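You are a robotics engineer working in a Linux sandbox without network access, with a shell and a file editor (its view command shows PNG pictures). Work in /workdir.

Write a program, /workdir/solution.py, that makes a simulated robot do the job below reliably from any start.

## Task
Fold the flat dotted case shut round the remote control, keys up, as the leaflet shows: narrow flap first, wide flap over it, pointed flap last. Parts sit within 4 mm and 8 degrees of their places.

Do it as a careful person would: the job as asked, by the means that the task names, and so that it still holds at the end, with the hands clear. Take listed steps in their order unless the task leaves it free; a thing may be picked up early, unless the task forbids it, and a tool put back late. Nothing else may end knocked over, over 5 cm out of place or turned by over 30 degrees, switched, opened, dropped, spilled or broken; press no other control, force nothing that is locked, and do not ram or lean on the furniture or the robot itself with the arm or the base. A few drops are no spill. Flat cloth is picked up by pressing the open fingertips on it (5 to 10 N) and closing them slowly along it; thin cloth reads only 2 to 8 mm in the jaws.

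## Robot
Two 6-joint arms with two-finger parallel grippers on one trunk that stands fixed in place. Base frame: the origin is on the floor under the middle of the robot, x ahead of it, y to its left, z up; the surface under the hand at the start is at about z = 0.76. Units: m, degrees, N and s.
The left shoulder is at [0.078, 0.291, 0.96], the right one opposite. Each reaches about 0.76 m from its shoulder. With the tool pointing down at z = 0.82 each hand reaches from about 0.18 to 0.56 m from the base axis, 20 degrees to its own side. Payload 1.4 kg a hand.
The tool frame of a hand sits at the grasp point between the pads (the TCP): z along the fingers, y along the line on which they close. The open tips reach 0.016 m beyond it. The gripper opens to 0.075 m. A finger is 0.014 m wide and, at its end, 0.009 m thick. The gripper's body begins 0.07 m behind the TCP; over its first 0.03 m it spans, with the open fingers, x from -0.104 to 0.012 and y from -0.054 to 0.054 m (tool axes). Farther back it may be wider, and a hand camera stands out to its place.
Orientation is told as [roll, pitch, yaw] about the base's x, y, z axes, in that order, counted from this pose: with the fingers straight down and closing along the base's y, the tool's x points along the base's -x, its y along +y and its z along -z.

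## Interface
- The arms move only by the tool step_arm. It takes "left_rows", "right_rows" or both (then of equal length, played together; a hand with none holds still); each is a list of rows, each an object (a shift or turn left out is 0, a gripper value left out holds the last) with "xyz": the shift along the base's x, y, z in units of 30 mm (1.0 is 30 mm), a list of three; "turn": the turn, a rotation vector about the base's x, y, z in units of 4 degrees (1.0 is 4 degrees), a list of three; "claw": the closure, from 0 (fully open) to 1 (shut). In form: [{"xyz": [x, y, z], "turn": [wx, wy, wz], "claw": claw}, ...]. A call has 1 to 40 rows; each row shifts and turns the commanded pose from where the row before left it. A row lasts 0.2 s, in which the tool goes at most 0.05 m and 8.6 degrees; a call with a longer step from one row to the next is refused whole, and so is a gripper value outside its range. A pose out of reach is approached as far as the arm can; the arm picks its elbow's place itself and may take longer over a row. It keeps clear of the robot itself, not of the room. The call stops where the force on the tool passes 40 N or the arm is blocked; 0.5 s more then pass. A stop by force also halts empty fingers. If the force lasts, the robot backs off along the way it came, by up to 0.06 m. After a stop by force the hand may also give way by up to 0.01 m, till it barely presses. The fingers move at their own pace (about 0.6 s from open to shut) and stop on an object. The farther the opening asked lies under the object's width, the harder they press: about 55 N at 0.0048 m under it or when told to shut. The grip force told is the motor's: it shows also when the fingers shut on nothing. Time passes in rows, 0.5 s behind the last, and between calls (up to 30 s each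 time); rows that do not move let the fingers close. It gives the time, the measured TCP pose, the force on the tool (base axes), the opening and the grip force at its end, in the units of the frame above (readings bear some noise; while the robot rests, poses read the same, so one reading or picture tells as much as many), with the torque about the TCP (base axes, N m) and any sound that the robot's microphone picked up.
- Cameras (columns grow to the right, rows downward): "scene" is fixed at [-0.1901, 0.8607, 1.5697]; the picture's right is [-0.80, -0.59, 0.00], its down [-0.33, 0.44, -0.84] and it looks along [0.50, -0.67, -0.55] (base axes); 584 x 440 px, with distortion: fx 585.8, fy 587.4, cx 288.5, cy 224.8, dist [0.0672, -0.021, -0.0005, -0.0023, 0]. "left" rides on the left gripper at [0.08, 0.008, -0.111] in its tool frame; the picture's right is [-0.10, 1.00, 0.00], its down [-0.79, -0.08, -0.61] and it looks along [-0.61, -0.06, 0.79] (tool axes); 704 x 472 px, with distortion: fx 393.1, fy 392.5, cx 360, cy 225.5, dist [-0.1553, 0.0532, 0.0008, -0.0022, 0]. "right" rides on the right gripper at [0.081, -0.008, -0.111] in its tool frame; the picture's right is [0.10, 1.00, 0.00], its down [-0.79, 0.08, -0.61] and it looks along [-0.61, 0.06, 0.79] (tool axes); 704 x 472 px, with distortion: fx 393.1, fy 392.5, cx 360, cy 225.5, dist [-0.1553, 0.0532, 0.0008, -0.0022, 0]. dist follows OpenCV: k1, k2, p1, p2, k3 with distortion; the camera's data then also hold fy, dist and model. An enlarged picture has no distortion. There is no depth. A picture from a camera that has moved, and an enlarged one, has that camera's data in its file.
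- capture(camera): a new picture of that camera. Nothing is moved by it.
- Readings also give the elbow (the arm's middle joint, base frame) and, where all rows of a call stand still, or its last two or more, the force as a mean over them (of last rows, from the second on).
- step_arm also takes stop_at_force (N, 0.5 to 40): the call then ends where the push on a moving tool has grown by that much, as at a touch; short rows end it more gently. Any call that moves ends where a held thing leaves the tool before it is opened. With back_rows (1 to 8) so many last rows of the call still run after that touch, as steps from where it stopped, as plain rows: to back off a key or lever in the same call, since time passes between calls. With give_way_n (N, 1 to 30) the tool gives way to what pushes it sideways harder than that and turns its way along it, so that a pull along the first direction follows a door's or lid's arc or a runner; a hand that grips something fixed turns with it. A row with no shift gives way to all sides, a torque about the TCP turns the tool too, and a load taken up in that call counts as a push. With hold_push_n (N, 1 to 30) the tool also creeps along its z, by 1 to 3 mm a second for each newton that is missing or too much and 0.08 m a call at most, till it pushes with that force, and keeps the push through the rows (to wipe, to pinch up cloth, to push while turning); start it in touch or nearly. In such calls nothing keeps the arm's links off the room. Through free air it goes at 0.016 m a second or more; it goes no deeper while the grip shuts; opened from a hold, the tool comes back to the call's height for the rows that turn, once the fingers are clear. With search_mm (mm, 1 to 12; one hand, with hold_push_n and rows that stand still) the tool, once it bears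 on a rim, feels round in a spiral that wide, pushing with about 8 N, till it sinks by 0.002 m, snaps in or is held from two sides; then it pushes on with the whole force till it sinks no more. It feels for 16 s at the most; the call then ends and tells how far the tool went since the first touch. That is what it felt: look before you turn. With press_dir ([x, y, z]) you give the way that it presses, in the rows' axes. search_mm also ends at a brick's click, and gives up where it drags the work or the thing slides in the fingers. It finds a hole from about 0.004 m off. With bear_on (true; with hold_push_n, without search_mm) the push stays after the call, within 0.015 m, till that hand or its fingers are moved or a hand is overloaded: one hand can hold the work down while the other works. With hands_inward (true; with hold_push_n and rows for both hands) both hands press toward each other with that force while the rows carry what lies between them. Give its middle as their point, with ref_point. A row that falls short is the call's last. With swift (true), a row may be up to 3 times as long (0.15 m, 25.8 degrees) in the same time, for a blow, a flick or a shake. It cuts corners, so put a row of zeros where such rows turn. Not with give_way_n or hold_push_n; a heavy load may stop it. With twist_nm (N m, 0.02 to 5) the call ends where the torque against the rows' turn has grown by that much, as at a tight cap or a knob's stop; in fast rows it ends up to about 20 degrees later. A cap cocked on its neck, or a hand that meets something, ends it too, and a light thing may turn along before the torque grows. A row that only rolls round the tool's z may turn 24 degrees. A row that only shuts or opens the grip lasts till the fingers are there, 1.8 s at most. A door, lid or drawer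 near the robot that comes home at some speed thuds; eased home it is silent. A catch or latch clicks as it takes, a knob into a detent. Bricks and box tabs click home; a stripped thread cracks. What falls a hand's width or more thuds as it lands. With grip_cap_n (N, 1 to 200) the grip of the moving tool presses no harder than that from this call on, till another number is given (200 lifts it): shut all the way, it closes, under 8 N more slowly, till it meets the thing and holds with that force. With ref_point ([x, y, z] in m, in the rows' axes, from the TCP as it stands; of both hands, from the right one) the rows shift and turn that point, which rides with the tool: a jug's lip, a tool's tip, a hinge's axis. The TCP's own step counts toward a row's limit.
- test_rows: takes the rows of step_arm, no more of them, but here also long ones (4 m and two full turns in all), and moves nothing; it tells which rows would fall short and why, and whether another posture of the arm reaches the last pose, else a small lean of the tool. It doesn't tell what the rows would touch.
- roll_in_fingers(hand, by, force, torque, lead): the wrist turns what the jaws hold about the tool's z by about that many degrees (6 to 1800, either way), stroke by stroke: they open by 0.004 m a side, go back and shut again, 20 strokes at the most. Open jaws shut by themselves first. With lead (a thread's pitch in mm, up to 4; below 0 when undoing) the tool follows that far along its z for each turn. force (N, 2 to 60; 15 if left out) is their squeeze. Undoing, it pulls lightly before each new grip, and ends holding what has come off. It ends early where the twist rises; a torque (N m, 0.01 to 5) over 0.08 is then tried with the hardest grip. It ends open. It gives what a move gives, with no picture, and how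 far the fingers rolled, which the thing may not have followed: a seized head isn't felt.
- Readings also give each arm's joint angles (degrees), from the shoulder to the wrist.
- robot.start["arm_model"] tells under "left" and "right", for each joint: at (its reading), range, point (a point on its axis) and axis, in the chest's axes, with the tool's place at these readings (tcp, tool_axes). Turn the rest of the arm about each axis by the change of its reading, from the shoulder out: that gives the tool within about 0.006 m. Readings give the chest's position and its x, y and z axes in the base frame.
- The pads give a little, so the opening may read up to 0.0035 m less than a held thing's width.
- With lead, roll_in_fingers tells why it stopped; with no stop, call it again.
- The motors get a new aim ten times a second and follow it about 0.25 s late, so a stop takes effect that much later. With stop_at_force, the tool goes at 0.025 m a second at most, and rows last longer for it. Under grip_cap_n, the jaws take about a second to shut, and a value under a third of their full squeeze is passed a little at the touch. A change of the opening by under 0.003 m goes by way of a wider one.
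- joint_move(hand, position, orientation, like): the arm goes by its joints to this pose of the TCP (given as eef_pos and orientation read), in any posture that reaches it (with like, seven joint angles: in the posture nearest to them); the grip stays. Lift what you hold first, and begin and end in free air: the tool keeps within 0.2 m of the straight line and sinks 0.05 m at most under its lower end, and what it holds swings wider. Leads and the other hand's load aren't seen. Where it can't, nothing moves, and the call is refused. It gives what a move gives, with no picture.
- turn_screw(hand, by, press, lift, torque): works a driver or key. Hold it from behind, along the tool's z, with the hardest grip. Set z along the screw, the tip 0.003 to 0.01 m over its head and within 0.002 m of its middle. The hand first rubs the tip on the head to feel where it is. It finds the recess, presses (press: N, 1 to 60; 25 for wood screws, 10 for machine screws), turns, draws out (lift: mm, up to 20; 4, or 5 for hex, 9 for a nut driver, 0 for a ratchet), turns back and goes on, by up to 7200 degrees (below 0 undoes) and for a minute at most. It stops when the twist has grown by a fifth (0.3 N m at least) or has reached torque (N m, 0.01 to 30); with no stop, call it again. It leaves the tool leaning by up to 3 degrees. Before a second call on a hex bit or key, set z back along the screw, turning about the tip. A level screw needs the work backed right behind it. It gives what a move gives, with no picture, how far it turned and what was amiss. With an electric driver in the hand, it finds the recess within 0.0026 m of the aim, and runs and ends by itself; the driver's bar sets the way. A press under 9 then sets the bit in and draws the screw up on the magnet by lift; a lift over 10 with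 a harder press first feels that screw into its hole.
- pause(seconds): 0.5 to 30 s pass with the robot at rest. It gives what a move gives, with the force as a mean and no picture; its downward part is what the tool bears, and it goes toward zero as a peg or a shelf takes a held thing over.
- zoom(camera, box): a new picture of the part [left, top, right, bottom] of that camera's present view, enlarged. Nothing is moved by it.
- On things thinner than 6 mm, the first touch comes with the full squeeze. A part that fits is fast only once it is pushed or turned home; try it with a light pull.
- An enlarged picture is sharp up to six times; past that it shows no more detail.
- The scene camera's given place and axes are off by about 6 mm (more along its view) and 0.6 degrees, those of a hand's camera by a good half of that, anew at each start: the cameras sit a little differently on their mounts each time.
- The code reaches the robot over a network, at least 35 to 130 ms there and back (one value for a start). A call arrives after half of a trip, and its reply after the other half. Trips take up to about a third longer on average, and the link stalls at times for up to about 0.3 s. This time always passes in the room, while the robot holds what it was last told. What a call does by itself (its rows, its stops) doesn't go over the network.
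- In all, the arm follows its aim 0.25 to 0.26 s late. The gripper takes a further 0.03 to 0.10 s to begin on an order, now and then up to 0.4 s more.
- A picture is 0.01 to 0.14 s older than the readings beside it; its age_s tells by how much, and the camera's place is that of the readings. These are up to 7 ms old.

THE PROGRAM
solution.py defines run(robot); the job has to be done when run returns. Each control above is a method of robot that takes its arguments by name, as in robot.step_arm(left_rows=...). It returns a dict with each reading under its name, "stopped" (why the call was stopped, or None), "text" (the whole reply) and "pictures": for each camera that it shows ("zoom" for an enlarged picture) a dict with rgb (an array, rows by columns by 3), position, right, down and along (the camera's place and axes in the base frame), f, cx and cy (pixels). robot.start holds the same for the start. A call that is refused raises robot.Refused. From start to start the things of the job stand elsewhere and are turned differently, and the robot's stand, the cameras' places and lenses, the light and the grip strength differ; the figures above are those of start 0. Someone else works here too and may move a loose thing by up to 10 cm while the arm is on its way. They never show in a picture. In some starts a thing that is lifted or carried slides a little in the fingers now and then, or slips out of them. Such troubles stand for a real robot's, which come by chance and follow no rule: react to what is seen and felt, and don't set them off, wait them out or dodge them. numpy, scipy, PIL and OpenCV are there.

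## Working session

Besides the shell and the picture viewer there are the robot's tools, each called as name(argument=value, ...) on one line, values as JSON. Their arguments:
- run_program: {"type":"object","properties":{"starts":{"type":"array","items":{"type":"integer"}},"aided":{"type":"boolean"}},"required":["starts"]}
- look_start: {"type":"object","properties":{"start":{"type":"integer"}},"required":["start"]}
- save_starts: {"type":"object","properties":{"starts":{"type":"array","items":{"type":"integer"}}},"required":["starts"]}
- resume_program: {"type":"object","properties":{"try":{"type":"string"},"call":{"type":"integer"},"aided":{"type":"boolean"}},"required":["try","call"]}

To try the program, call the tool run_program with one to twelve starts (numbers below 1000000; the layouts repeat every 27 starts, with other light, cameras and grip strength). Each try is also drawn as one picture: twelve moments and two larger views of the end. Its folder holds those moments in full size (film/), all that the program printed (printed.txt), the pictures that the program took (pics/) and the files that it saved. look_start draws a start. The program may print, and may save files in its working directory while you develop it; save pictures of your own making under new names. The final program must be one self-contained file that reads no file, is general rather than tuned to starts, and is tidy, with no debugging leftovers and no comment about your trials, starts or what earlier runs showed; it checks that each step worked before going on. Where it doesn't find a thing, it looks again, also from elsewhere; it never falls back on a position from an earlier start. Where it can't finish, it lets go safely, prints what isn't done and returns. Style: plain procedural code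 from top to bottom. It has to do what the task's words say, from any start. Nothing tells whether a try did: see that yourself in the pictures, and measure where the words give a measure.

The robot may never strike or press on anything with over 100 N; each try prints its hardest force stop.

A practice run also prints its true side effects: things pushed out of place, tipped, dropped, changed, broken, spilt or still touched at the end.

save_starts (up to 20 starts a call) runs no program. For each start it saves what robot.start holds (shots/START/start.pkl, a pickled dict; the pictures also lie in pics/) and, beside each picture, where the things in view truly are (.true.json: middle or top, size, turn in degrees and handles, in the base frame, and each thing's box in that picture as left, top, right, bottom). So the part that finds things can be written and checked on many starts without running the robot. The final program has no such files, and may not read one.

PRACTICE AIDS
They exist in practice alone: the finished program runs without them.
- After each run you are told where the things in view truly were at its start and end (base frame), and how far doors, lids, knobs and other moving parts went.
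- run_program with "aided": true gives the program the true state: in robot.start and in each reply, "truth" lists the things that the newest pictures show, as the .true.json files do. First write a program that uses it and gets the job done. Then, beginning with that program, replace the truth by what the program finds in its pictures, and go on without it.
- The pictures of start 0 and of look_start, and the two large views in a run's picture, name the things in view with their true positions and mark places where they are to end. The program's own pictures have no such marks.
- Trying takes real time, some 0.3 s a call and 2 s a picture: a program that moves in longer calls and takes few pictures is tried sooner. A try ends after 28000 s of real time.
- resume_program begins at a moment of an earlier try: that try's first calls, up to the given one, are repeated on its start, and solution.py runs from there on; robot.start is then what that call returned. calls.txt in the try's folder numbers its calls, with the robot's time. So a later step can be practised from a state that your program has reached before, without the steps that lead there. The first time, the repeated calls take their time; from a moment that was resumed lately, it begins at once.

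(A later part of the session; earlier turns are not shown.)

```bash
cd /workdir; cat src/p3_motion.py src/p4_plan.py
```

```text
# ---------------------------------------------------------------- moving

def start_up(robot):
    st.robot, st.reply = robot, robot.start
    st.x, st.P = np.zeros(len(STEP)), np.eye(len(STEP))
    st.present, st.remote_in, st.holding, st.glimpse, st.seen_by, st.arm = [], False, None, None, None, {}
    st.bare, st.free = np.zeros(MAP.shape[:2], bool), np.zeros(MAP.shape[:2], np.float32)
    st.taken = depth_in(SEWING_SIDE)
    assume(CREASES, 13.5, [4, 1.5, 4, 1.5, 1.5, 2, 1.5])
    assume(MOUNT["scene"], 0, [0.005, 0.005, 0.009, 0.5, 0.5, 0.5])
    for hand in SIDE:
        assume(MOUNT[hand], 0, [0.0022, 0.0022, 0.004, 0.25, 0.25, 0.25])
        assume(OFFSET[hand], 0, [1.8, 2.2, 2.2, 2.8, 1.8, 2.0])
        assume(SAG[hand], [0, 0.03, 0.03, 0.6, 0.4, 0], [0.01, 0.08, 0.08, 0.35, 0.6, 0.3])
        st.arm[hand] = SimpleNamespace(way=np.zeros(6), finger_fits=0, command=tool_read(hand))


def joints_now(hand):
    q = read_joints(hand, st.reply)
    return q + joint_error(hand, q, st.x)


def tool_now(hand):
    return forward(hand, joints_now(hand))


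def tool_read(hand):
    return forward(hand, read_joints(hand, st.reply))


def opening_now(hand):
    return st.reply[hand + "_grip_width"]


def play_rows(hand, rows, **options):
    """Send the rows. False where the arm stopped short of their end."""
    for first in range(0, len(rows), 40):
        st.reply = st.robot.step_arm(**{hand + "_rows": rows[first:first + 40]}, **options)
        if st.reply["stopped"] or "out of reach" in st.reply["text"]:
            st.arm[hand].command = tool_read(hand)
            return False
    return True


def rows_to(hand, q):
    """Rows that take the commanded pose to these joint readings."""
    arm = st.arm[hand]
    p, R = forward(hand, q)
    shift, turn = p - arm.command[0], spin_between(arm.command[1], R)
    n = int(max(norm(shift) / 0.045, norm(turn) / 8)) + 1
    arm.command = p, R
    return [{"xyz": list(shift / n / 0.03), "turn": list(turn / n / 4)} for _ in range(n)]


def reading_for(hand, q):
    return q - joint_error(hand, q - joint_error(hand, q, st.x), st.x)


def follow(hand, path, opening=None):
    """Run through these true joint angles, leading each joint by its friction in the way that it turns."""
    arm, rows, before = st.arm[hand], [], read_joints(hand, st.reply)
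    for q in path:
        q = reading_for(hand, q)
        way = np.where(abs(q - before) > 0.02, np.sign(q - before), arm.way)
        if ((way != arm.way) & (abs(q - before) > 0.12)).any() and len(path) > 1:
            rows += rows_to(hand, before + way * JOINT_PLAY)
        rows += rows_to(hand, q + way * JOINT_PLAY)
        arm.way, before = way, q
    if opening is not None:
        rows[0]["claw"] = claw_for(opening)
    return play_rows(hand, rows + [{}])


def between(start, end, step, turn):
    vector = spin_between(start[1], end[1])
    n = int(max(norm(end[0] - start[0]) / step, norm(vector) / turn)) + 1
    return [(start[0] + (end[0] - start[0]) * k / n, spin(vector * k / n) @ start[1]) for k in range(1, n + 1)]


def glide(hand, poses, step=0.012, turn=5):
    """Move the tool through these poses on straight lines."""
    poses = [tool_now(hand)] + list(poses)
    path = [inverse(hand, *pose) for a, b in zip(poses, poses[1:]) for pose in between(a, b, step, turn)]
    if any(q is None for q in path):
        raise Trouble("a move is out of reach")
    return follow(hand, path)


def nudge(hand, pose):
    """A small step of the fingertips to the pose that also makes up for what they are off by. The shoulder
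    sticks most, so it is left at rest where the wrist is bent enough to stand in for it."""
    arm, q = st.arm[hand], joints_now(hand)
    p, R, points, axes = chain(hand, q)
    tip = p + R[:, 2] * TIP
    effect = np.vstack([np.radians(np.cross(axes, tip - points)).T, axes.T * 0.0006])
    effect[:, 1] *= abs(q[3] + 14) < 25
    wish = np.r_[pose[0] + pose[1][:, 2] * TIP - tip, spin_between(R, pose[1]) * 0.0006]
    turn = 0.9 * np.linalg.solve(effect.T @ effect + 1e-7 * np.eye(6), effect.T @ wish)
    read = read_joints(hand, st.reply)
    command = np.clip(read_command(hand), read - JOINT_PLAY - 0.45, read + JOINT_PLAY + 0.45) + turn
    command[1] = read[1] + turn[1] + JOINT_PLAY[1] * np.clip(turn[1] / 0.15, -1, 1)
    arm.way = np.where(abs(turn) > 0.05, np.sign(turn), arm.way)
    play_rows(hand, rows_to(hand, command) + [{}])


def read_command(hand):
    q = inverse(hand, *st.arm[hand].command)
    return read_joints(hand, st.reply) if q is None else q


def settle(hand, pose, within=0.0013):
    for _ in range(5):
        if norm(tool_now(hand)[0] - pose[0]) > within:
            nudge(hand, pose)


def held_up(hand, pose):
    return tool_now(hand)[0][2] > pose[0][2] + 0.006


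def claw_for(opening):
    return float(np.clip(1 - opening / MAX_OPENING, 0, 1))


def set_jaws(hand, opening, force=200):
    play_rows(hand, [{"claw": claw_for(opening)}] * (5 if force < 200 else 2), grip_cap_n=force)


def swing(hand, q, opening):
    """Go to these joint angles on a straight line in joint space, and learn from where the tool ends up."""
    arm, start = st.arm[hand], joints_now(hand)
    n = int(max(abs(q - start).max() / 7, norm(forward(hand, q)[0] - forward(hand, start)[0]) / 0.035)) + 1
    if not follow(hand, [start + (q - start) * k / n for k in range(1, n + 1)], opening):
        raise Trouble("the %s arm was stopped on its way" % hand)
    meant, got = forward(hand, reading_for(hand, q)), tool_read(hand)
    shift, turn = got[0] - meant[0], spin_between(meant[1], got[1])
    gain = 1 if norm(shift) > 0.02 or norm(turn) > 4 else 0.1
    arm.command = arm.command[0] + gain * shift, spin(gain * turn) @ arm.command[1]


# ---------------------------------------------------------------- keeping clear

HAND_BALLS = np.array([*product(np.linspace(-0.1, 0.008, 4), np.linspace(-0.05, 0.05, 4), (-0.074, -0.096), [0.004]),
                       (0.088, 0, -0.121, 0.03), (0.05, 0, -0.105, 0.015),
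                       (-0.044, 0, -0.13, 0.04), (-0.044, 0, -0.166, 0.045)])
FINGER_BALLS = np.array([(x, y, z, 0.001)
                         for z, thick in zip(np.linspace(0.015, -0.069, 8), (6, 7, 8, 10, 14, 19, 24, 28))
                         for x in np.linspace(0.005, 0.7 * z - 0.018, 3) for y in (0.001, thick / 1000)])
SHUT_FINGERS = np.vstack([FINGER_BALLS[:, :3], FINGER_BALLS[:, :3] * [1, -1, 1]])
BODY = slice(2 * len(FINGER_BALLS), None)
CHEST_X = 0.15
AMPLE_TURN = np.array([15, 15, 25, 15, 15, 15])
PARKED = np.array([-15, -35, 98, 78, 90, 0.0])
LOW_THINGS, TALL_THINGS, TALL_INSET = 0.066, 0.32, 0.05


def other(hand):
    return "left" if hand == "right" else "right"


def arm_balls(hand, q, opening):
    """Centres and radii of balls that cover the fingers, the hand and the forearm, in that order."""
    p, R, joints, _ = chain(hand, q)
    fingers = FINGER_BALLS + [0, opening / 2, 0, 0]
    balls = np.vstack([fingers, fingers * [1, -1, 1, 1], HAND_BALLS])
    forearm = joints[3] + np.arange(5)[:, None] / 4 * (joints[2] - joints[3])
    return np.vstack([p + balls[:, :3] @ R.T, forearm]), np.r_[balls[:, 3], [0.045] * 5]


PARKED_BALLS = {hand: [values[BODY] for values in arm_balls(hand, PARKED, MAX_OPENING)] for hand in SIDE}


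def gap_to(parts, poses, centres, radii=0.0):
    gaps = [((centres - poses[part][1]) @ poses[part][0] @ SOLIDS[part].planes[:, :3].T
             + SOLIDS[part].planes[:, 3]).max(1) for part in parts]
    return (np.min(gaps, 0) - radii).min() if gaps else 1.0


def clearance(hand, centres, radii, poses):
    """The least gap to the table, the other arm, the leaflet, the sewing things and the bounds of the work area.
    The fingers may meet the table."""
    x, y, z = (centres - UP * TABLE_Z).T
    idle, idle_radii = PARKED_BALLS[other(hand)]
    inside = on_map(st.taken, centres)
    return min((z - radii)[BODY].min(),
               (norm(centres[BODY, None] - idle, axis=2) - radii[BODY, None] - idle_radii).min() - 0.02,
               gap_to([LEAFLET_BODY], poses, centres, radii) - 0.01,
               (np.maximum(-inside, z - LOW_THINGS) - radii)[BODY].min(),
               (np.maximum(TALL_INSET - inside, z - TALL_THINGS) - radii).min(),
               y.min() - WORK_RIGHT + 0.02, (WORK_CORNER - x + y).min() + 0.02)


def Plan(hand, poses, opening=MAX_OPENING, cost=0.0, avoid=(), margin=0.002, **more):
    return SimpleNamespace(hand=hand, poses=poses, opening=opening, cost=cost, avoid=avoid, margin=margin, **more)


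def ease(plan, solids, needed=0.0):
    """How comfortably the arm takes the poses of a plan: 1 is ample, under 0 is impossible."""
    least, path = 1.0, []
    for pose in plan.poses[:2] + plan.poses[:1:-1]:
        path.append(inverse(plan.hand, *pose))
        if path[-1] is None:
            return -9.0
        read = path[-1] - st.x[OFFSET[plan.hand]]
        least = min(least, *(read - JOINT_LOW - 6) / AMPLE_TURN, *(JOINT_HIGH - read - 6) / 15)
        if least < needed:
            return least
    for q in path:
        centres, radii = arm_balls(plan.hand, q, plan.opening)
        least = min(least, clearance(plan.hand, centres, radii, solids) / 0.02,
                    ((centres[:, 0] - radii)[:-5].min() - CHEST_X) / 0.02,
                    (gap_to(plan.avoid, solids, centres, radii) - plan.margin) / 0.008)
        if least < needed:
            break
    return least


def best_plan(plans, cost_a_degree=0.0025):
    """The plan that is comfortable, cheap and near, or None."""
    solids, best, now = frames(st.x), None, {hand: joints_now(hand) for hand in SIDE}
    plans = list(plans)
    for plan in plans:
        q = inverse(plan.hand, *plan.poses[0])
        plan.cost += 9 if q is None else abs(q - now[plan.hand]).max() * cost_a_degree
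    for plan in sorted(plans, key=lambda plan: plan.cost):
        if best and 1 - plan.cost <= best.worth:
            break
        plan.ease = ease(plan, solids, max(0, best.worth + plan.cost) if best else 0)
        plan.worth = plan.ease - plan.cost
        if plan.ease > 0 and (not best or plan.worth > best.worth):
            best = plan
    return best


def raised(q, by):
    by = np.clip(q[1] + 10, 0, by)
    return np.clip(q + np.array([0, -by, 0.3 * by, 0.7 * by, 0, 0]), JOINT_LOW + 4, JOINT_HIGH - 10)


def route_to(hand, goal, opening):
    """Joint angles to pass through on the way to the goal: the directest route that keeps clear, or the clearest."""
    start, solids = joints_now(hand), frames(st.x)
    things = [part for part in st.present if part != LEAFLET_BODY]

    def gap(q):
        both = [arm_balls(hand, q, width) for width in (opening, opening_now(hand))]
        return min(min(clearance(hand, *balls, solids), gap_to(things, solids, *balls), balls[0][:, 2].min() - TABLE_Z)
                   for balls in both)

    ends = [(gap(q) - 0.003, q) for q in (start, goal)]

    def shortfall(route):
        path = [q for a, b in zip([start] + route, route) for q in np.linspace(a, b, 3 + int(abs(b - a).max() / 5))]
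        wanted = lambda q: min(0.025, *(near + abs(q - end).max() * 0.0005 for near, end in ends))
        return max(0, *(wanted(q) - gap(q) for q in path))

    routes = [[goal]] + [[raised(start, by), raised(goal, by), goal] for by in (10, 20)]
    routes += [[raised(start, 15), np.r_[q[0], PARKED[1:4], q[4:]], raised(goal, 15), goal] for q in (start, goal)]
    return next((route for route in routes if shortfall(route) == 0), None) or min(routes, key=shortfall)


def go_to(hand, goal, opening):
    for q in route_to(hand, goal, opening):
        swing(hand, q, opening)


def park(hand):
    if abs(joints_now(hand) - PARKED).max() > 6:
        go_to(hand, PARKED, MAX_OPENING)


def clear_hands():
    for hand in SIDE:
        park(hand)


def travel(hand, pose, opening):
    """Bring the hand to a pose in free air, the other hand being out of the way."""
    park(other(hand))
    go_to(hand, inverse(hand, *pose), opening)


def lifted(pose, height):
    return pose[0] + UP * height, pose[1]


def summit(x):
    return outline_of(PANELS, x)[:, 2].max()


def above(pose, height):
    """The pose raised until the fingertips are well over that height."""
    return lifted(pose, max(0.0, height + 0.02 + TIP - pose[0][2]))


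# ---------------------------------------------------------------- looking

CAMERA_AT = np.array([0.08, 0, -0.111])
SEARCH_SPOTS = [(0.53, -0.18), (0.45, -0.28), (0.62, -0.1), (0.42, -0.05), (0.45, 0.15)]


def view(hands, target, distance=0.27, unlike=(), facing=0 * UP, slant=0.15):
    """Bring the target into a hand's camera just above the fingertips, from another side than in the poses to be unlike.
    Where it faces some way, the line of sight slants against that way by so much."""
    plans, lowest = [], summit(st.x) + 0.035
    for scale, yaw, pitch, roll in product((1, 1.2), range(-180, 180, 20), (0, -20, -35), (0, -25, 25)):
        R = euler([roll, pitch, yaw]) @ DOWNWARD
        sight = R @ [-0.44, 0, 0.898]
        p = target - R @ CAMERA_AT - distance * scale * sight
        cost = (1.5 * (1 + R[2, 2]) + scale + 1.5 * abs(sight @ facing + slant) + max(0, sight @ facing)
                + sum(max(0, np.trace(R.T @ pose[1]) - 2) for pose in unlike))
        if p[2] > lowest:
            plans += [Plan(hand, [(p, R)], cost=cost, avoid=[LEAFLET_BODY], margin=0.04) for hand in hands]
    plan = best_plan(plans)
    if not plan:
        raise Trouble("no hand can get a view")
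    travel(plan.hand, plan.poses[0], MAX_OPENING)
    return plan


def take_picture(name):
    data = st.robot.capture(camera=name)["pictures"][name]
    pic = picture_from(name, data, st.reply)
    if name in SIDE:
        doubt(OFFSET[name], [0.03, 0.03, 0.04, 0.08, 0.08, 0.08])
        if pic.opening > 0.07 and st.arm[name].finger_fits < 3:
            st.arm[name].finger_fits += fit_fingers(pic)
            pic = picture_from(name, data, st.reply)
    return pic


def case_middle():
    return st.x[CASE[:3]] + UP * 0.015


def remote_place():
    R, at = frames(st.x)[REMOTE_BODY]
    return np.array([at[0], at[1], heading(R[:, 0])])


def remote_shows():
    return bool(st.remote_in and elevation(NARROW_FLAP) < 140)


def match_case(pic):
    """Update the estimate of the case. True if it was seen, False if it is not there, None if out of sight."""
    parts, clues = PANELS + [REMOTE_BODY] * remote_shows(), colour_clues(pic)
    best = fit(pic, parts, st.x)
    if clues is None or best.seen.sum() < 25:
        return None
    flaws = lambda result: np.add(misfit(pic, clues, result.x), 0.3 * (1 - result.share))
    starts = [refolded(pic, clues, best.x)]
    starts += [changed(k, max(0, best.x[k] - 15), best.x) for k in CREASES if spread(k) > 6]
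    if best.share < 0.85:
        starts.append(slid(pic, clues, st.x))
    if flaws(best)[0] > 0.12:
        yaws = st.x[CASE[5]] + np.arange(-48, 49, 4)
        places = [changed(CASE[PLANAR], place) for place in sweep(pic, case_layers(pic), st.x[CASE], 0.14, yaws, 0.005)]
        shifted = slid(pic, clues, min(places, key=lambda x: misfit(pic, clues, x)[1]))
        starts += [shifted, refolded(pic, clues, shifted), refolded(pic, clues, st.x)]
    rivals = [fit(pic, parts, x) for x in starts if (abs(x - best.x) / STEP).max() > 50]
    best = min([best] + rivals, key=lambda result: flaws(result)[1] + 0.025 * min(1, surprise(result.x)))
    if best.share < 0.55 or best.share < 0.78 and flaws(best)[0] > 0.35:
        return False
    adopt(best)
    st.seen_by = pic.name
    if not st.remote_in:
        note_free_table(pic)
    return True


def key_end(pic, x):
    """1 if the remote's red key shows where it should, -1 if it shows at the other end, else 0."""
    poses, camera = frames(x), camera_pose(pic, x)
    r, g, _ = pic.rgb.transpose(2, 0, 1)

    def redness(local):
        points = poses[REMOTE_BODY][1] + local @ poses[REMOTE_BODY][0].T
        unhidden = cast(camera[0], points - camera[0], poses, set(st.present) - {REMOTE_BODY})[1] > 1
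        return sample((r - g) / (r + g + 20) * pic.clear, project(pic, camera, points)) * unhidden

    patch = np.array(list(product((-0.003, 0, 0.003), (-0.002, 0, 0.002), [0]))) + RED_KEY
    here, there = (np.sort(redness(patch * [s, s, 1]))[-3] for s in (1, -1))
    plain = np.median(redness(np.linspace(RED_KEY * [1, 0, 1], RED_KEY * [-1, 0, 1], 15)))
    return int(np.sign(here - there)) * (max(here, there) - max(plain, min(here, there)) > 0.12)


def assume_remote_lies(place, yaw, metres, degrees):
    """The remote lies about there: flat on the table, or not so surely flat on the case."""
    assume_on_table(REMOTE, place, yaw, metres, degrees)
    if on_map(map_of(PANELS), st.x[None, REMOTE[:3]])[0]:
        assume(REMOTE[2:5], [TABLE_Z + FLOOR, 0, 0], [0.002, 3, 3])


def match_remote(pic, radius=0.16):
    """Update the estimate of the remote. True if it was seen: with its red key, or else just where it was."""
    known = st.x.copy(), st.P.copy()
    results = [fit(pic, [REMOTE_BODY], st.x)]

    def likeness(result):
        key = abs(key_end(pic, result.x))
        enough = result.share > 0.6 - 0.15 * key and result.met.sum() > 10
        return enough * result.share ** 2 * result.met.sum() * (1 + key)

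    if REMOTE_BODY not in st.present or not likeness(results[0]) or results[0].share < 0.8:
        for layers in (remote_layers(pic.light), remote_layers(pic.blue)):
            for x, y, yaw in sweep(pic, layers, known[0][REMOTE], radius, np.arange(0, 180, 4), 0.005, 3):
                assume_remote_lies((x, y), yaw, 0.02, 8)
                results.append(fit(pic, [REMOTE_BODY], st.x))
        st.x, st.P = known
    best = max(results, key=likeness)
    shift = (best.x - st.x)[REMOTE]
    stayed = REMOTE_BODY in st.present and norm(shift[:2]) < 0.012 and abs(wrap(2 * shift[5])) < 16
    st.glimpse = best.x[REMOTE[:2]] if likeness(best) else None
    end = key_end(pic, best.x) * (best.met.sum() > 26) or stayed * (1 if abs(wrap(shift[5])) < 90 else -1)
    if likeness(best) and end:
        adopt(best)
        st.present = sorted({*st.present, REMOTE_BODY})
        if end < 0:
            assume(REMOTE, st.x[REMOTE] * [1, 1, 1, -1, -1, 1] + [0, 0, 0, 0, 0, 180], spread(REMOTE) * 2)
    return bool(likeness(best) and end)


def match_leaflet(pic):
    """Update the estimate of the leaflet. True if it was seen."""
    doubt(LEAFLET[PLANAR], [0.015, 0.015, 1])
    starts = [changed(LEAFLET[:2], st.x[LEAFLET[:2]] + way) for way in product((0, -0.018, 0.018), repeat=2)]
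    best = max((fit(pic, [LEAFLET_BODY], x) for x in starts), key=lambda result: result.share * result.met.sum())
    seen = best.share > 0.7 and best.met.sum() > 21
    if seen:
        assume_on_table(LEAFLET, best.x[LEAFLET], best.x[LEAFLET[5]], 0.003, 1)
    return seen


def find_on_table(pic, thing, parts, layers, yaws, cell):
    """Search the whole work area of a picture for a thing. Gives the share of its edges that were found."""
    results = []
    for x, y, yaw in sweep(pic, layers, (0.55, 0.05), 0.32, yaws, cell):
        assume_on_table(thing, (x, y), yaw, 0.02, 5)
        results.append(fit(pic, parts, st.x))
    best = results[0] if thing is LEAFLET else max(results, key=lambda result: result.share * result.met.sum())
    adopt(best)
    return best.share


def find_case(pic):
    find_on_table(pic, CASE, PANELS, case_layers(pic), np.arange(0, 360, 6), 0.007)


def look_at_case(hands, distance=0.27, unlike=(), panel=BASE):
    """Look at the case and that panel of it, from farther off and from other sides if need be.
    Gives the pose that it was seen from."""
    tried, found = list(unlike), True
    for attempt in range(5):
        if attempt == 3:
            clear_hands()
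            find_case(take_picture("scene"))
        facing = 0 * UP if panel == BASE else outward(panel)
        target = case_middle() + 0.04 * facing * abs(facing @ outward(HEAD_END))
        farther = 0 if found else 0.05 * min(attempt, 2)
        plan = view(hands if attempt < 2 else SIDE, target, distance + farther, tried, facing)
        found = match_case(take_picture(plan.hand))
        if found and (panel == BASE or attempt > 1 or spread(crease(panel)) < 4):
            return plan.poses[0]
        tried.append(plan.poses[0])
    raise Trouble("the case is not to be seen")


def assume_narrow_side(degrees, within):
    """The narrow side stands at that angle, with its flap lying on the remote."""
    assume(crease(np.array([NARROW_SIDE, NARROW_FLAP])), [degrees, 182 - degrees], within)


def look_under_wide_flap():
    """Look into the open ends from the wide side, to see how the narrow side stands under the wide flap."""
    for end in (SHORT_END, HEAD_END):
        facing = (outward(end) + outward(WIDE_SIDE)) / np.sqrt(2)
        pic = take_picture(view(SIDE, case_middle() + 0.08 * outward(end), 0.24, (), facing, 0.7).hand)
        found, expected = match_case(pic), angle(NARROW_SIDE)
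        assume_narrow_side(102, 10)
        result, side = fit(pic, PANELS, st.x), crease(NARROW_SIDE)
        seen = found and result.share > 0.6 and result.P[side, side] < 3 ** 2
        assume_narrow_side(result.x[side] if seen else expected, 1)
        if seen:
            return


def look_at_leaflet():
    """Look from close by at the leaflet's right corner, which the hands have to pass. True if it was seen."""
    R, foot = frames(st.x)[LEAFLET_BODY]
    corner, tried = foot - R[:, 1] * np.sign(R[1, 1]) * 0.19, []
    for distance in (0.34, 0.38, 0.42):
        plan = view(SIDE, corner, distance, tried)
        if match_leaflet(take_picture(plan.hand)):
            return True
        tried.append(plan.poses[0])
    return False


def look_at_remote():
    """Look where the remote is thought to be, then over the rest of the table, following up each glimpse of it."""
    spot, spots, tried = st.x[REMOTE[:2]], SEARCH_SPOTS, []
    for attempt in range(10):
        distance = 0.27 if REMOTE_BODY in st.present or st.glimpse is not None else 0.38
        plan = view(SIDE, np.r_[spot, TABLE_Z], distance, tried[-3:])
        tried.append(plan.poses[0])
        pic = take_picture(plan.hand)
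        match_case(pic)
        found = match_remote(pic, 0.24)
        note_free_table(pic)
        if found:
            return True
        if st.glimpse is not None and attempt % 4 < 3:
            spot = st.glimpse
        elif attempt:
            spots = spots[1:] + spots[:1]
            spot = spots[-1]
        if attempt:
            st.present = [part for part in st.present if part != REMOTE_BODY]
        if REMOTE_BODY not in st.present:
            assume_on_table(REMOTE, spot, 0, 0.1, 90)
    return False


def find_remote():
    if not look_at_remote():
        raise Trouble("the remote is not to be seen with its keys up")


def approach(make_plans, what, for_remote=False):
    """Go to the beginning of the best plan and look again from there, until the plan still holds after the look."""
    sure = False
    for attempt in range(6):
        plan = best_plan(make_plans(), 0.0025 * 2 ** attempt)
        if not plan:
            raise Trouble("no hand can reach to " + what)
        (p, R), (goal, axes) = tool_now(plan.hand), plan.poses[0]
        if sure and norm(p - goal) < 0.012 + 0.002 * attempt and norm(spin_between(R, axes)) < 5 + attempt:
            return plan
        travel(plan.hand, plan.poses[0], plan.opening)
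        pic = take_picture(plan.hand)
        found = match_case(pic)
        case_lost = found is False and not attempt if for_remote else found is False or st.seen_by != plan.hand
        remote_lost = for_remote and not match_remote(pic)
        if case_lost:
            look_at_case([plan.hand])
        if remote_lost:
            find_remote()
        sure = not (case_lost or remote_lost)
    raise Trouble("the plan to %s keeps changing" % what)
```

```bash
cd /workdir; cat src/p5_steps.py
```

```text
# ---------------------------------------------------------------- folding

TIP_MIDDLE = np.array([-0.0013, 0, TIP])
TIP_CORNERS = np.array([(a, b, TIP) for a in (0.0052, -0.0075) for b in (0.0065, -0.0065)])


def tip_pose(point, across, lean, flip, pitch):
    """The fingertips at the point, closing in the upright plane of across and coming in from the elevation lean.
    Flip turns the hand half round, and pitch tilts it about the line on which the fingers close."""
    z, x = -ray_at(across, lean), flip * np.cross(UP, across)
    R = np.c_[x, np.cross(z, x), z] @ spin(Y * pitch)
    return point - R @ TIP_MIDDLE - z * 0.0062 * abs(np.sin(np.radians(pitch))), R


def grips(most=24):
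    return product(SIDE, (1, -1), range(-most, most + 1, 12))


def jostled(after, touched=(), metres=0.004, degrees=2.0):
    """The case has been worked on: expect that state, but it may have shifted and its creases may have given."""
    st.x[CASE], st.x[CREASES] = after[CASE], after[CREASES]
    doubt(CASE[PLANAR], [metres, metres, degrees])
    doubt(CREASES, np.where(st.x[CREASES] < 75, [4, 2, 4, 2, 1, 2, 1], 1))
    doubt(crease(np.array(touched, int)), 9)
    if remote_shows():
        doubt(REMOTE[PLANAR], [0.0005, 0.0005, 0.3])


def reach_through(pose, length, points):
    """How far the points reach through the outer face of a panel."""
    out, _, inward = ((points - pose[1]) @ pose[0]).T
    return ((inward + SKIN) * (out > 0) * (out < length)).max(initial=0)


def push_plans(panel, end, under, bite=0.002, last=0.0, slide=0.0, leans=(10, 0, 20, -10, 30), avoid=()):
    """Ways of turning a panel to the elevation end with the shut fingers, their tips staying under its rim by so much.
    They go bite deeper than a touch on the way and last deeper at the end, and slide toward the crease meanwhile.
    They lean outward by one of these angles, the first being the best."""
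    solids, out, start = frames(st.x), outward(panel), elevation(panel)
    along = np.cross(UP, out)
    after = changed(crease(panel), min(angle(panel) + end - start, 88 if HINGE[panel][0] == BASE else 100))
    top = max(summit(st.x), summit(after))
    stages = np.linspace(start, end, int(abs(end - start) / 10) + 3)
    depths = np.interp(stages, (start, min(start + 15, stages[1]), end), (bite * 0.7 * (start < 20), bite, last))
    flaps = [child for child in HINGE if HINGE[child][0] == panel]
    for turn, lean, pitch in product((1, -1) if panel == POINTED_FLAP else (0, 1, -1), leans, (0, -15, 15, -30, 30)):
        R = spin(along * lean) @ spin(out * pitch) @ spin(UP * (heading(out) + 90 * turn)) @ DOWNWARD
        tips = TIP_CORNERS @ R.T
        front = tips[(tips @ out).argmin()]

        def touch(stage, gap, back=0.0):
            normal = ray_at(out, max(stage, 90 - lean) - 90)
            rim = solids[panel][1] + ray_at(out, stage) * LENGTH[panel] + ray_at(out, stage - 90) * SKIN
            p = rim - ray_at(out, max(stage, 90 - lean)) * (under + back) - front
            p += along * ((front - tips.mean(0)) @ along)
            p += normal * (gap - ((tips - front) @ normal).min())
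            return p + UP * max(0, TABLE_Z + 0.002 - p[2] - tips[:, 2].min()), R

        def drawn_back(pose):
            p = above(pose, top)[0]
            return p + out * (p[2] - pose[0][2]) * np.tan(np.radians(max(lean, 0))), R

        fingers = touch(start, 0.003)[0] + SHUT_FINGERS @ R.T
        brush = sum(reach_through(solids[flap], LENGTH[flap], fingers) for flap in flaps)
        poses = [drawn_back(touch(start, 0.012)), lifted(touch(start, 0.012), 0.004), touch(start, 0.006)]
        poses += map(touch, stages, -depths, np.linspace(0, slide, len(stages)))
        poses += [touch(end, 0.008, slide), drawn_back(touch(end, 0.012, slide))]
        for hand in SIDE:
            yield Plan(hand, poses, 0.0, (abs(pitch) + abs(lean - leans[0])) / 60 + 200 * brush, avoid, after=after)


def push(panel, end, *where, **how):
    plan = approach(lambda: push_plans(panel, end, *where, **how), "fold the " + NAME[panel])
    hand, stages, parent = plan.hand, plan.poses[3:-2], HINGE[panel][0]
    glide(hand, plan.poses[:2], step=0.008)
    if held_up(hand, plan.poses[1]):
        st.free[norm((MAP - plan.poses[1][0])[..., :2], axis=2) < 0.03] = 0
        raise Trouble("something lies in the way of the fingers at the " + NAME[panel])
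    settle(hand, plan.poses[2], 0.0018)
    if (parent != BASE or end < 80) and len(stages) > 4:
        nudge(hand, stages[0])
        glide(hand, stages[1:-2], step=0.004)
        stages = stages[-2:]
    for pose in stages + plan.poses[-3:-1]:
        nudge(hand, pose)
    glide(hand, plan.poses[-1:], step=0.008)
    jostled(plan.after, [panel])
    if parent != BASE:
        doubt(crease(parent), 4)
    look_at_case([hand], panel=panel)


def strokes(side, lean, side_to, lean_to, low=68, high=110):
    """Corners of a path of side angle and flap elevation on which only one of the two creases turns at a time."""
    corners = [(side, lean)]
    while abs(side_to - side) > 2 and len(corners) < 7:
        turn = np.clip(side_to - side, min(low - lean, 0), max(high - lean, 0))
        side, lean = side + turn, lean + turn
        corners.append((side, lean))
        lean = max(low, lean_to - side_to + side)
        corners.append((side, lean))
    return np.array(corners + [(side, lean_to)])


def carry_plans(flap, side_to, leans):
    """Ways of leading a pinched flap so that its side comes to that angle and the flap to one of these elevations."""
    side = HINGE[flap][0]
    out, hinge = outward(flap), frames(st.x)[side][1]

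    def held(a, lean, back=0.0):
        return hinge + ray_at(out, a) * LENGTH[side] + ray_at(out, lean) * (LENGTH[flap] - 0.018 + back)

    for rank, lean_to in enumerate(leans):
        corners = strokes(angle(side), elevation(flap), side_to, lean_to)
        after = changed([crease(side), crease(flap)], [corners[-1, 0], lean_to - corners[-1, 0]])
        top = max(summit(st.x), summit(after))
        stages = [(held(*corners[0], 0.035), corners[0, 1]), (held(*corners[0]), corners[0, 1])]
        stages += [(held(a, lean) + UP * np.interp(a, (40, 70), (0.002, 0)), lean)
                   for start, end in zip(corners, corners[1:])
                   for a, lean in np.linspace(start, end, int(abs(end - start).max() / 10 + 1.9))[1:]]
        stages.append((held(*corners[-1], 0.035), lean_to))
        for hand, flip, pitch in grips():
            poses = [tip_pose(point, out, lean, flip, pitch) for point, lean in stages]
            poses = [above(poses[0], top), *poses, above(poses[-1], top)]
            yield Plan(hand, poses, 0.018, abs(pitch) / 60 + rank / 4, after=after)


def carry(flap, side_to, leans):
    plan = approach(lambda: carry_plans(flap, side_to, leans), "lead the " + NAME[flap])
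    hand = plan.hand
    glide(hand, plan.poses[:3], step=0.008)
    settle(hand, plan.poses[2])
    set_jaws(hand, 0, 10)
    glide(hand, plan.poses[3:-2], step=0.004, turn=3)
    set_jaws(hand, 0.014)
    glide(hand, plan.poses[-2:], step=0.008)
    jostled(plan.after, [HINGE[flap][0], flap])
    look_at_case([hand], panel=HINGE[flap][0])


def squeeze_plans():
    """Ways of straddling the case with the open jaws."""
    across, top = outward(WIDE_SIDE), summit(st.x)
    edges = (outline_of([BASE, NARROW_SIDE, WIDE_SIDE, WIDE_FLAP], st.x) - st.x[CASE[:3]]) @ across
    middle = st.x[CASE[:3]] + across * (edges.min() + edges.max()) / 2 + UP * 0.004
    for (hand, flip, pitch), along in product(grips(), (0, -0.025, 0.025, -0.05, 0.05)):
        pose = tip_pose(middle + outward(HEAD_END) * along, across, 90, flip, pitch)
        if np.ptp(edges) < 0.069:
            yield Plan(hand, [above(pose, top), lifted(pose, 0.03), pose], cost=abs(pitch) / 60 + 6 * abs(along))


def squeeze():
    """Close the jaws round the case, which sets both long sides upright."""
    plan = approach(squeeze_plans, "squeeze the sides")
    hand = plan.hand
    glide(hand, plan.poses[:2], step=0.008)
    settle(hand, plan.poses[1])
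    for height in (0.025, 0.02):
        nudge(hand, lifted(plan.poses[2], height))
    glide(hand, plan.poses[2:], step=0.005)
    for opening in (0.066, 0.0615, 0.0578, MAX_OPENING):
        set_jaws(hand, opening)
    glide(hand, plan.poses[:1], step=0.008)
    jostled(st.x)
    if elevation(WIDE_FLAP) > 165:
        assume(crease(np.array([WIDE_SIDE, WIDE_FLAP])), [90, elevation(WIDE_FLAP) - 90], [1.5, 4])
    for side in (NARROW_SIDE, WIDE_SIDE):
        assume(crease(side), max(angle(side), 90), 2)
    look_at_case([hand])


# ---------------------------------------------------------------- moving the case and the remote

def moved(pose, start, end):
    """The pose carried along with a thing that goes from one place (x, y, yaw) to another."""
    R = spin(UP * (end[2] - start[2]))
    return np.r_[end[:2], 0] + R @ (pose[0] - np.r_[start[:2], 0]), R @ pose[1]


def ways_between(start, end, stops=()):
    """Paths of places (x, y, yaw) that turn either way round, all along or at one spot."""
    least = wrap(end[2] - start[2])
    for turn in [least] + [least - np.sign(least) * 360] * int(abs(least) > 90):
        last = [end[0], end[1], start[2] + turn]
        pivots = [[start, [x, y, start[2]], [x, y, last[2]], last] for x, y, *_ in (start, end, *stops)]
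        for corners in [[start, last]] + pivots:
            steps = [np.linspace(a, b, int(norm(np.subtract(b, a) / [0.03, 0.03, 15]) + 1.9))[1:]
                     for a, b in zip(corners, corners[1:])]
            yield np.vstack([start, *steps])


def length_of(way):
    return norm(np.diff(way, axis=0) / [1, 1, 400], axis=1).sum()


def room_gauge():
    """A function that tells how much room the case has at some places: to the table's edge and, with the fingers that
    go round it, to other things; and to the remote. On the right, whatever is not bare table counts as a thing."""
    local, base = outline_of(PANELS, changed(CASE, 0))[::3], SOLIDS[BASE].points[::6]
    solids, table = frames(changed(CASE, 0)), table_top()
    fingers = [solids[panel][1] + solids[panel][0][:, 0] * (LENGTH[panel] + 0.025)
               for panel in (NARROW_FLAP, WIDE_FLAP, SHORT_END, POINTED_FLAP)]
    R, foot = frames(st.x)[LEAFLET_BODY]
    behind, aside, _ = ((MAP - foot) @ R).transpose(2, 0, 1)
    remote = map_of([REMOTE_BODY]) * (REMOTE_BODY in st.present and not st.remote_in)
    empty = (free_cells() > 0) | (table == 0) & (MAP[..., 1] > -0.1)
    things = depth_in(empty & ((behind > 0) | (abs(aside) > 0.21)))
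    edge, beside = depth_in(table), depth_in(remote == 0)

    def room(places):
        def least(image, points):
            turn = np.radians(places[:, 2:])
            x = places[:, :1] + np.cos(turn) * points[:, 0] - np.sin(turn) * points[:, 1]
            y = places[:, 1:2] + np.sin(turn) * points[:, 0] + np.cos(turn) * points[:, 1]
            return sample(image, np.dstack([y - MAP[0, 0, 1], x - MAP[0, 0, 0]]) / CELL).min(1)
        return np.minimum(least(things, np.r_[local, fingers]), least(edge, base)), least(beside, local)

    return room


def drag_plans(way):
    """Ways of pulling the case along that path, or its beginning, by the edges of one of its ends."""
    solids, along = frames(st.x), outward(HEAD_END)
    for end, (hand, flip, pitch) in product((SHORT_END, HEAD_END), grips(36)):
        point = solids[end][1] + ray_at(outward(end), min(angle(end), 60)) * 0.018
        grip = tip_pose(np.r_[point[:2], TABLE_Z], np.cross(UP, along), 90, flip, pitch)
        poses = [above(grip, summit(st.x)), grip]
        if ease(Plan(hand, poses, avoid=[NARROW_SIDE, NARROW_FLAP, WIDE_SIDE, WIDE_FLAP]), solids) < 0.15:
            continue
        for place in way:
            pose = lifted(moved(grip, way[0], place), 0.001)
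            if ease(Plan(hand, [pose, above(pose, summit(st.x))]), solids) < 0.15:
                break
            poses.append(pose)
        done = len(poses) - 2
        if done > 1:
            rest = (done < len(way)) * (0.5 + 3 * length_of(way[done - 1:]))
            yield Plan(hand, poses + [above(poses[-1], summit(st.x))], after=changed(CASE[PLANAR], way[done - 1]),
                       cost=abs(pitch) / 90 + (end == HEAD_END) / 10 + rest)


def best_way(goal, room):
    """The path for the case to that place and what it costs."""
    def cost(way):
        things, remote = room(way)
        return (length_of(way) + 40 * max(0, min(things[0], 0.015) - things.min())
                + 10 * max(0, min(remote[0], 0.01) - remote.min()))

    stops = goal[:2] + np.array(list(product((-0.05, 0, 0.05), (-0.1, -0.05, 0, 0.05))))
    return min(((cost(way), way) for way in ways_between(st.x[CASE[PLANAR]], goal, stops)), key=lambda pair: pair[0])


def drag(goal):
    plan = approach(lambda: drag_plans(best_way(goal, room_gauge())[1]), "pull the case")
    hand = plan.hand
    glide(hand, plan.poses[:1] + [lifted(plan.poses[1], 0.004)], step=0.008)
    settle(hand, lifted(plan.poses[1], 0.004))
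    glide(hand, plan.poses[1:2], step=0.003)
    set_jaws(hand, 0, 20)
    if opening_now(hand) > 0.045:
        glide(hand, plan.poses[2:-1], step=0.008, turn=3)
        jostled(plan.after, metres=0.008, degrees=3)
    set_jaws(hand, MAX_OPENING)
    glide(hand, [above(tool_now(hand), summit(st.x))])
    look_at_case([hand])


REMOTE_JAWS = 0.066
REMOTE_LIFT = 0.06
REMOTE_STOPS = list(product((0.34, 0.42), (-0.22, -0.1, 0.05)))
REMOTE_RIM = SOLIDS[REMOTE_BODY].points[::5]


def remote_grips():
    solids = frames(st.x)
    for hand, flip, pitch in grips(48):
        grip = tip_pose(solids[REMOTE_BODY][1] + UP * 0.003, spin(UP * remote_place()[2])[:, 1], 90, flip, pitch)
        plan = Plan(hand, [lifted(grip, 0.06), grip], REMOTE_JAWS, abs(pitch) / 90)
        if ease(plan, solids) > 0.2:
            yield plan


def remote_plans():
    """Ways of carrying the remote into the case; the wrong way round only where the wrist can't do better."""
    solids, start = frames(st.x), remote_place()
    rise = TABLE_Z + FLOOR + REMOTE_LIFT - solids[REMOTE_BODY][1][2]
    at_hand = list(remote_grips())
    for turned in (0, 180):
        for way in ways_between(start, st.x[CASE[PLANAR]] + [0, 0, turned], REMOTE_STOPS):
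            rims = np.vstack([np.r_[x, y, TABLE_Z + REMOTE_LIFT] + REMOTE_RIM @ spin(UP * yaw).T for x, y, yaw in way])
            for grip in at_hand if gap_to([LEAFLET_BODY], solids, rims) > 0.01 else []:
                last = moved(grip.poses[1], start, way[-1])
                if ease(Plan(grip.hand, [lifted(last, rise)]), solids) > 0:
                    poses = [lifted(moved(grip.poses[1], start, place), rise) for place in way]
                    yield Plan(grip.hand, grip.poses + poses + [lifted(last, rise - REMOTE_LIFT)], REMOTE_JAWS,
                               grip.cost + turned / 120 + length_of(way) / 2, turned=turned, after=way[-1, 2])


def handy_spot():
    """A free spot near the remote that lies well within an arm's reach."""
    solids, spots = frames(st.x), MAP[20:50:2, 25:95:2].reshape(-1, 3)
    free = on_map(depth_in(free_cells()), spots)
    reach = np.min([norm((spots - JOINT_AT[0] - Y * 0.3 * s)[:, :2], axis=1) for s in SIDE.values()], axis=0)
    gaps = np.array([[gap_to(parts, solids, spot[None]) for parts in (PANELS, [LEAFLET_BODY])] for spot in spots])
    crowding = np.maximum(0, [0.06, 0.12, 0.06] - np.c_[gaps, free]).sum(1)
    return spots[(abs(reach - 0.38) + 2 * crowding + 0.4 * norm(spots - solids[REMOTE_BODY][1], axis=1)).argmin()]


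def rake_plans(goal):
    """Ways of drawing the remote toward a spot with the shut fingertips on a part of its top that has no keys."""
    axes, middle = frames(st.x)[REMOTE_BODY]
    choices = SIDE, (0.058, -0.074), (0, 30, -30), (0, 15, 30, 40, 50), (0, 45, -45, 90, -90)
    for hand, u, aside, lean, turn in product(*choices):
        spot = middle + axes @ [u, 0, REMOTE_TOP]
        pull = spin(UP * (heading(goal - middle) + aside))[:, 0] * np.clip(norm(goal - middle), 0.04, 0.1)
        R = euler([0, -lean, heading(spot - JOINT_AT[0] - Y * 0.3 * SIDE[hand])]) @ spin(UP * turn) @ DOWNWARD
        tips = TIP_CORNERS @ R.T
        start = spot - np.r_[tips.mean(0)[:2], tips[:, 2].min()]
        steps = [UP * 0.035, UP * 0.006, -UP * 0.006, pull - UP * 0.006, pull + UP * 0.04]
        cost = lean / 150 + abs(aside) / 100 + 3 * norm(spot - goal)
        yield Plan(hand, [(start + step, R) for step in steps], 0.0, cost, PANELS, after=remote_place() + pull * 0.7)


def rake():
    plan = approach(lambda: rake_plans(handy_spot()), "draw the remote nearer", for_remote=True)
    glide(plan.hand, plan.poses[:2], step=0.008)
    settle(plan.hand, plan.poses[1])
    glide(plan.hand, plan.poses[2:4], step=0.005)
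    glide(plan.hand, plan.poses[4:])
    assume_on_table(REMOTE, plan.after, plan.after[2], 0.03, 30)


def holds_remote(hand):
    return 0.04 < opening_now(hand) < 0.05


def carry_remote():
    plan = approach(remote_plans, "pick up the remote", for_remote=True)
    hand = plan.hand
    glide(hand, plan.poses[:2], step=0.008)
    if held_up(hand, plan.poses[1]):
        glide(hand, plan.poses[:1])
        return
    settle(hand, plan.poses[1])
    set_jaws(hand, 0, 25)
    st.holding = hand
    p, R = tool_now(hand)
    seat = (st.x[REMOTE[:3]] - p) @ R * [1, 0, 1]
    if holds_remote(hand) and glide(hand, plan.poses[2:-1]) and holds_remote(hand):
        set_remote_down(plan, seat)
    else:
        assume_remote_lies(tool_now(hand)[0], heading(tool_now(hand)[1][:, 0]), 0.03, 20)
    set_jaws(hand, 0.058)
    st.holding = None
    glide(hand, [above(tool_now(hand), summit(st.x))])
    jostled(st.x, metres=0.002, degrees=1)


def set_remote_down(plan, seat):
    """Hold the remote just over the base, see how it lies to the case, and lower it onto its place."""
    hand = plan.hand
    glide(hand, [lifted(plan.poses[-1], 0.016)], step=0.008)
    p, R = tool_now(hand)
    assume(REMOTE, np.r_[p + R @ seat, 0, 0, plan.after], [0.0012, 0.0012, 0.001, 1, 3, 1.5])
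    doubt(crease(np.array([NARROW_SIDE, WIDE_SIDE])), 8)
    result = fit(take_picture(hand), PANELS + [REMOTE_BODY], st.x)
    if result.share > 0.6:
        adopt(result)
    place = st.x[CASE[PLANAR]] + [0, 0, 180 * round((remote_place()[2] - st.x[CASE[5]]) / 180)]
    pose = lifted(moved(tool_now(hand), remote_place(), place), TABLE_Z + FLOOR - st.x[REMOTE[2]])
    glide(hand, [lifted(pose, 0.005)], step=0.003)
    settle(hand, lifted(pose, 0.0025), 0.001)
    assume(REMOTE, [place[0], place[1], TABLE_Z + FLOOR, 0, 0, place[2]], [0.003, 0.003, 0.0005, 0.3, 0.3, 2])


# ---------------------------------------------------------------- choosing where to work

FLAT, BENT = [8, 14, 8, 14, 14, 10, 14], [2, 63, 2, 63, 14, 5, 63]
HARDEST = [(BENT, lambda: carry_plans(POINTED_FLAP, 55, [110, 100])),
           (FLAT, lambda: push_plans(WIDE_FLAP, 74, 0.012)),
           (FLAT, lambda: push_plans(NARROW_FLAP, 74, 0.012)),
           (FLAT, lambda: push_plans(POINTED_FLAP, 74, 0.012)),
           (FLAT, lambda: push_plans(SHORT_END, 94, 0.005)),
           (BENT, lambda: carry_plans(WIDE_FLAP, 80, [88, 96])),
           (BENT, lambda: carry_plans(NARROW_FLAP, 55, [110, 100]))]


def plan_in(state, make_plans):
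    known, st.x = st.x, state
    plan = best_plan(make_plans(), cost_a_degree=0)
    st.x = known
    return plan


def awkwardness(place, limit=9):
    """How hard the most demanding moves would be with the case at this place."""
    state, worst = changed(CASE[PLANAR], place), 0
    for creases, make_plans in HARDEST:
        plan = plan_in(changed(CREASES, creases, state), make_plans)
        if not plan or 1 - plan.worth > limit:
            return 99
        worst = max(worst, 1 - plan.worth)
    plan = None if st.remote_in else plan_in(state, remote_plans)
    if st.remote_in or plan and not plan.turned:
        return worst
    again = plan_in(changed(REMOTE, np.r_[place[:2], TABLE_Z + FLOOR, 0, 0, place[2] + 180], state), remote_plans)
    return worst + (0.3 if again and not again.turned else 3) + 0.3 * (not plan)


def choose_place():
    """A free place to pull the case to, where it lies lengthwise for one arm and crosswise for the other."""
    room, places = room_gauge(), []
    turns = -12, 0, 12, 168, 180, 192
    for x, y, hand, turn in product((0.37, 0.395, 0.42), np.arange(-0.18, 0.19, 0.02), SIDE, turns):
        yaw = heading([x - 0.06, y - 0.3 * SIDE[hand]]) + turn
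        places.append([x, y, yaw] - spin(UP * yaw)[:, 0] * 0.05)
    things, remote = room(np.array(places))
    crowding = 30 * np.maximum(0, 0.015 - things) + 20 * np.maximum(0, 0.03 - remote)
    costs = [(crowding[k] + best_way(places[k], room)[0] / 2, k) for k in np.argsort(crowding, kind="stable")
             if crowding[k] < max(np.sort(crowding)[60], 0.05)]
    best = (9, None)
    for rank, (cost, k) in enumerate(sorted(costs)):
        if cost + 0.65 + max(0, rank - 30) / 30 < best[0]:
            best = min(best, (cost + awkwardness(places[k], best[0] - cost), k), key=lambda pair: pair[0])
    if best[1] is None:
        raise Trouble("there is no free place to work at")
    return places[best[1]]
```

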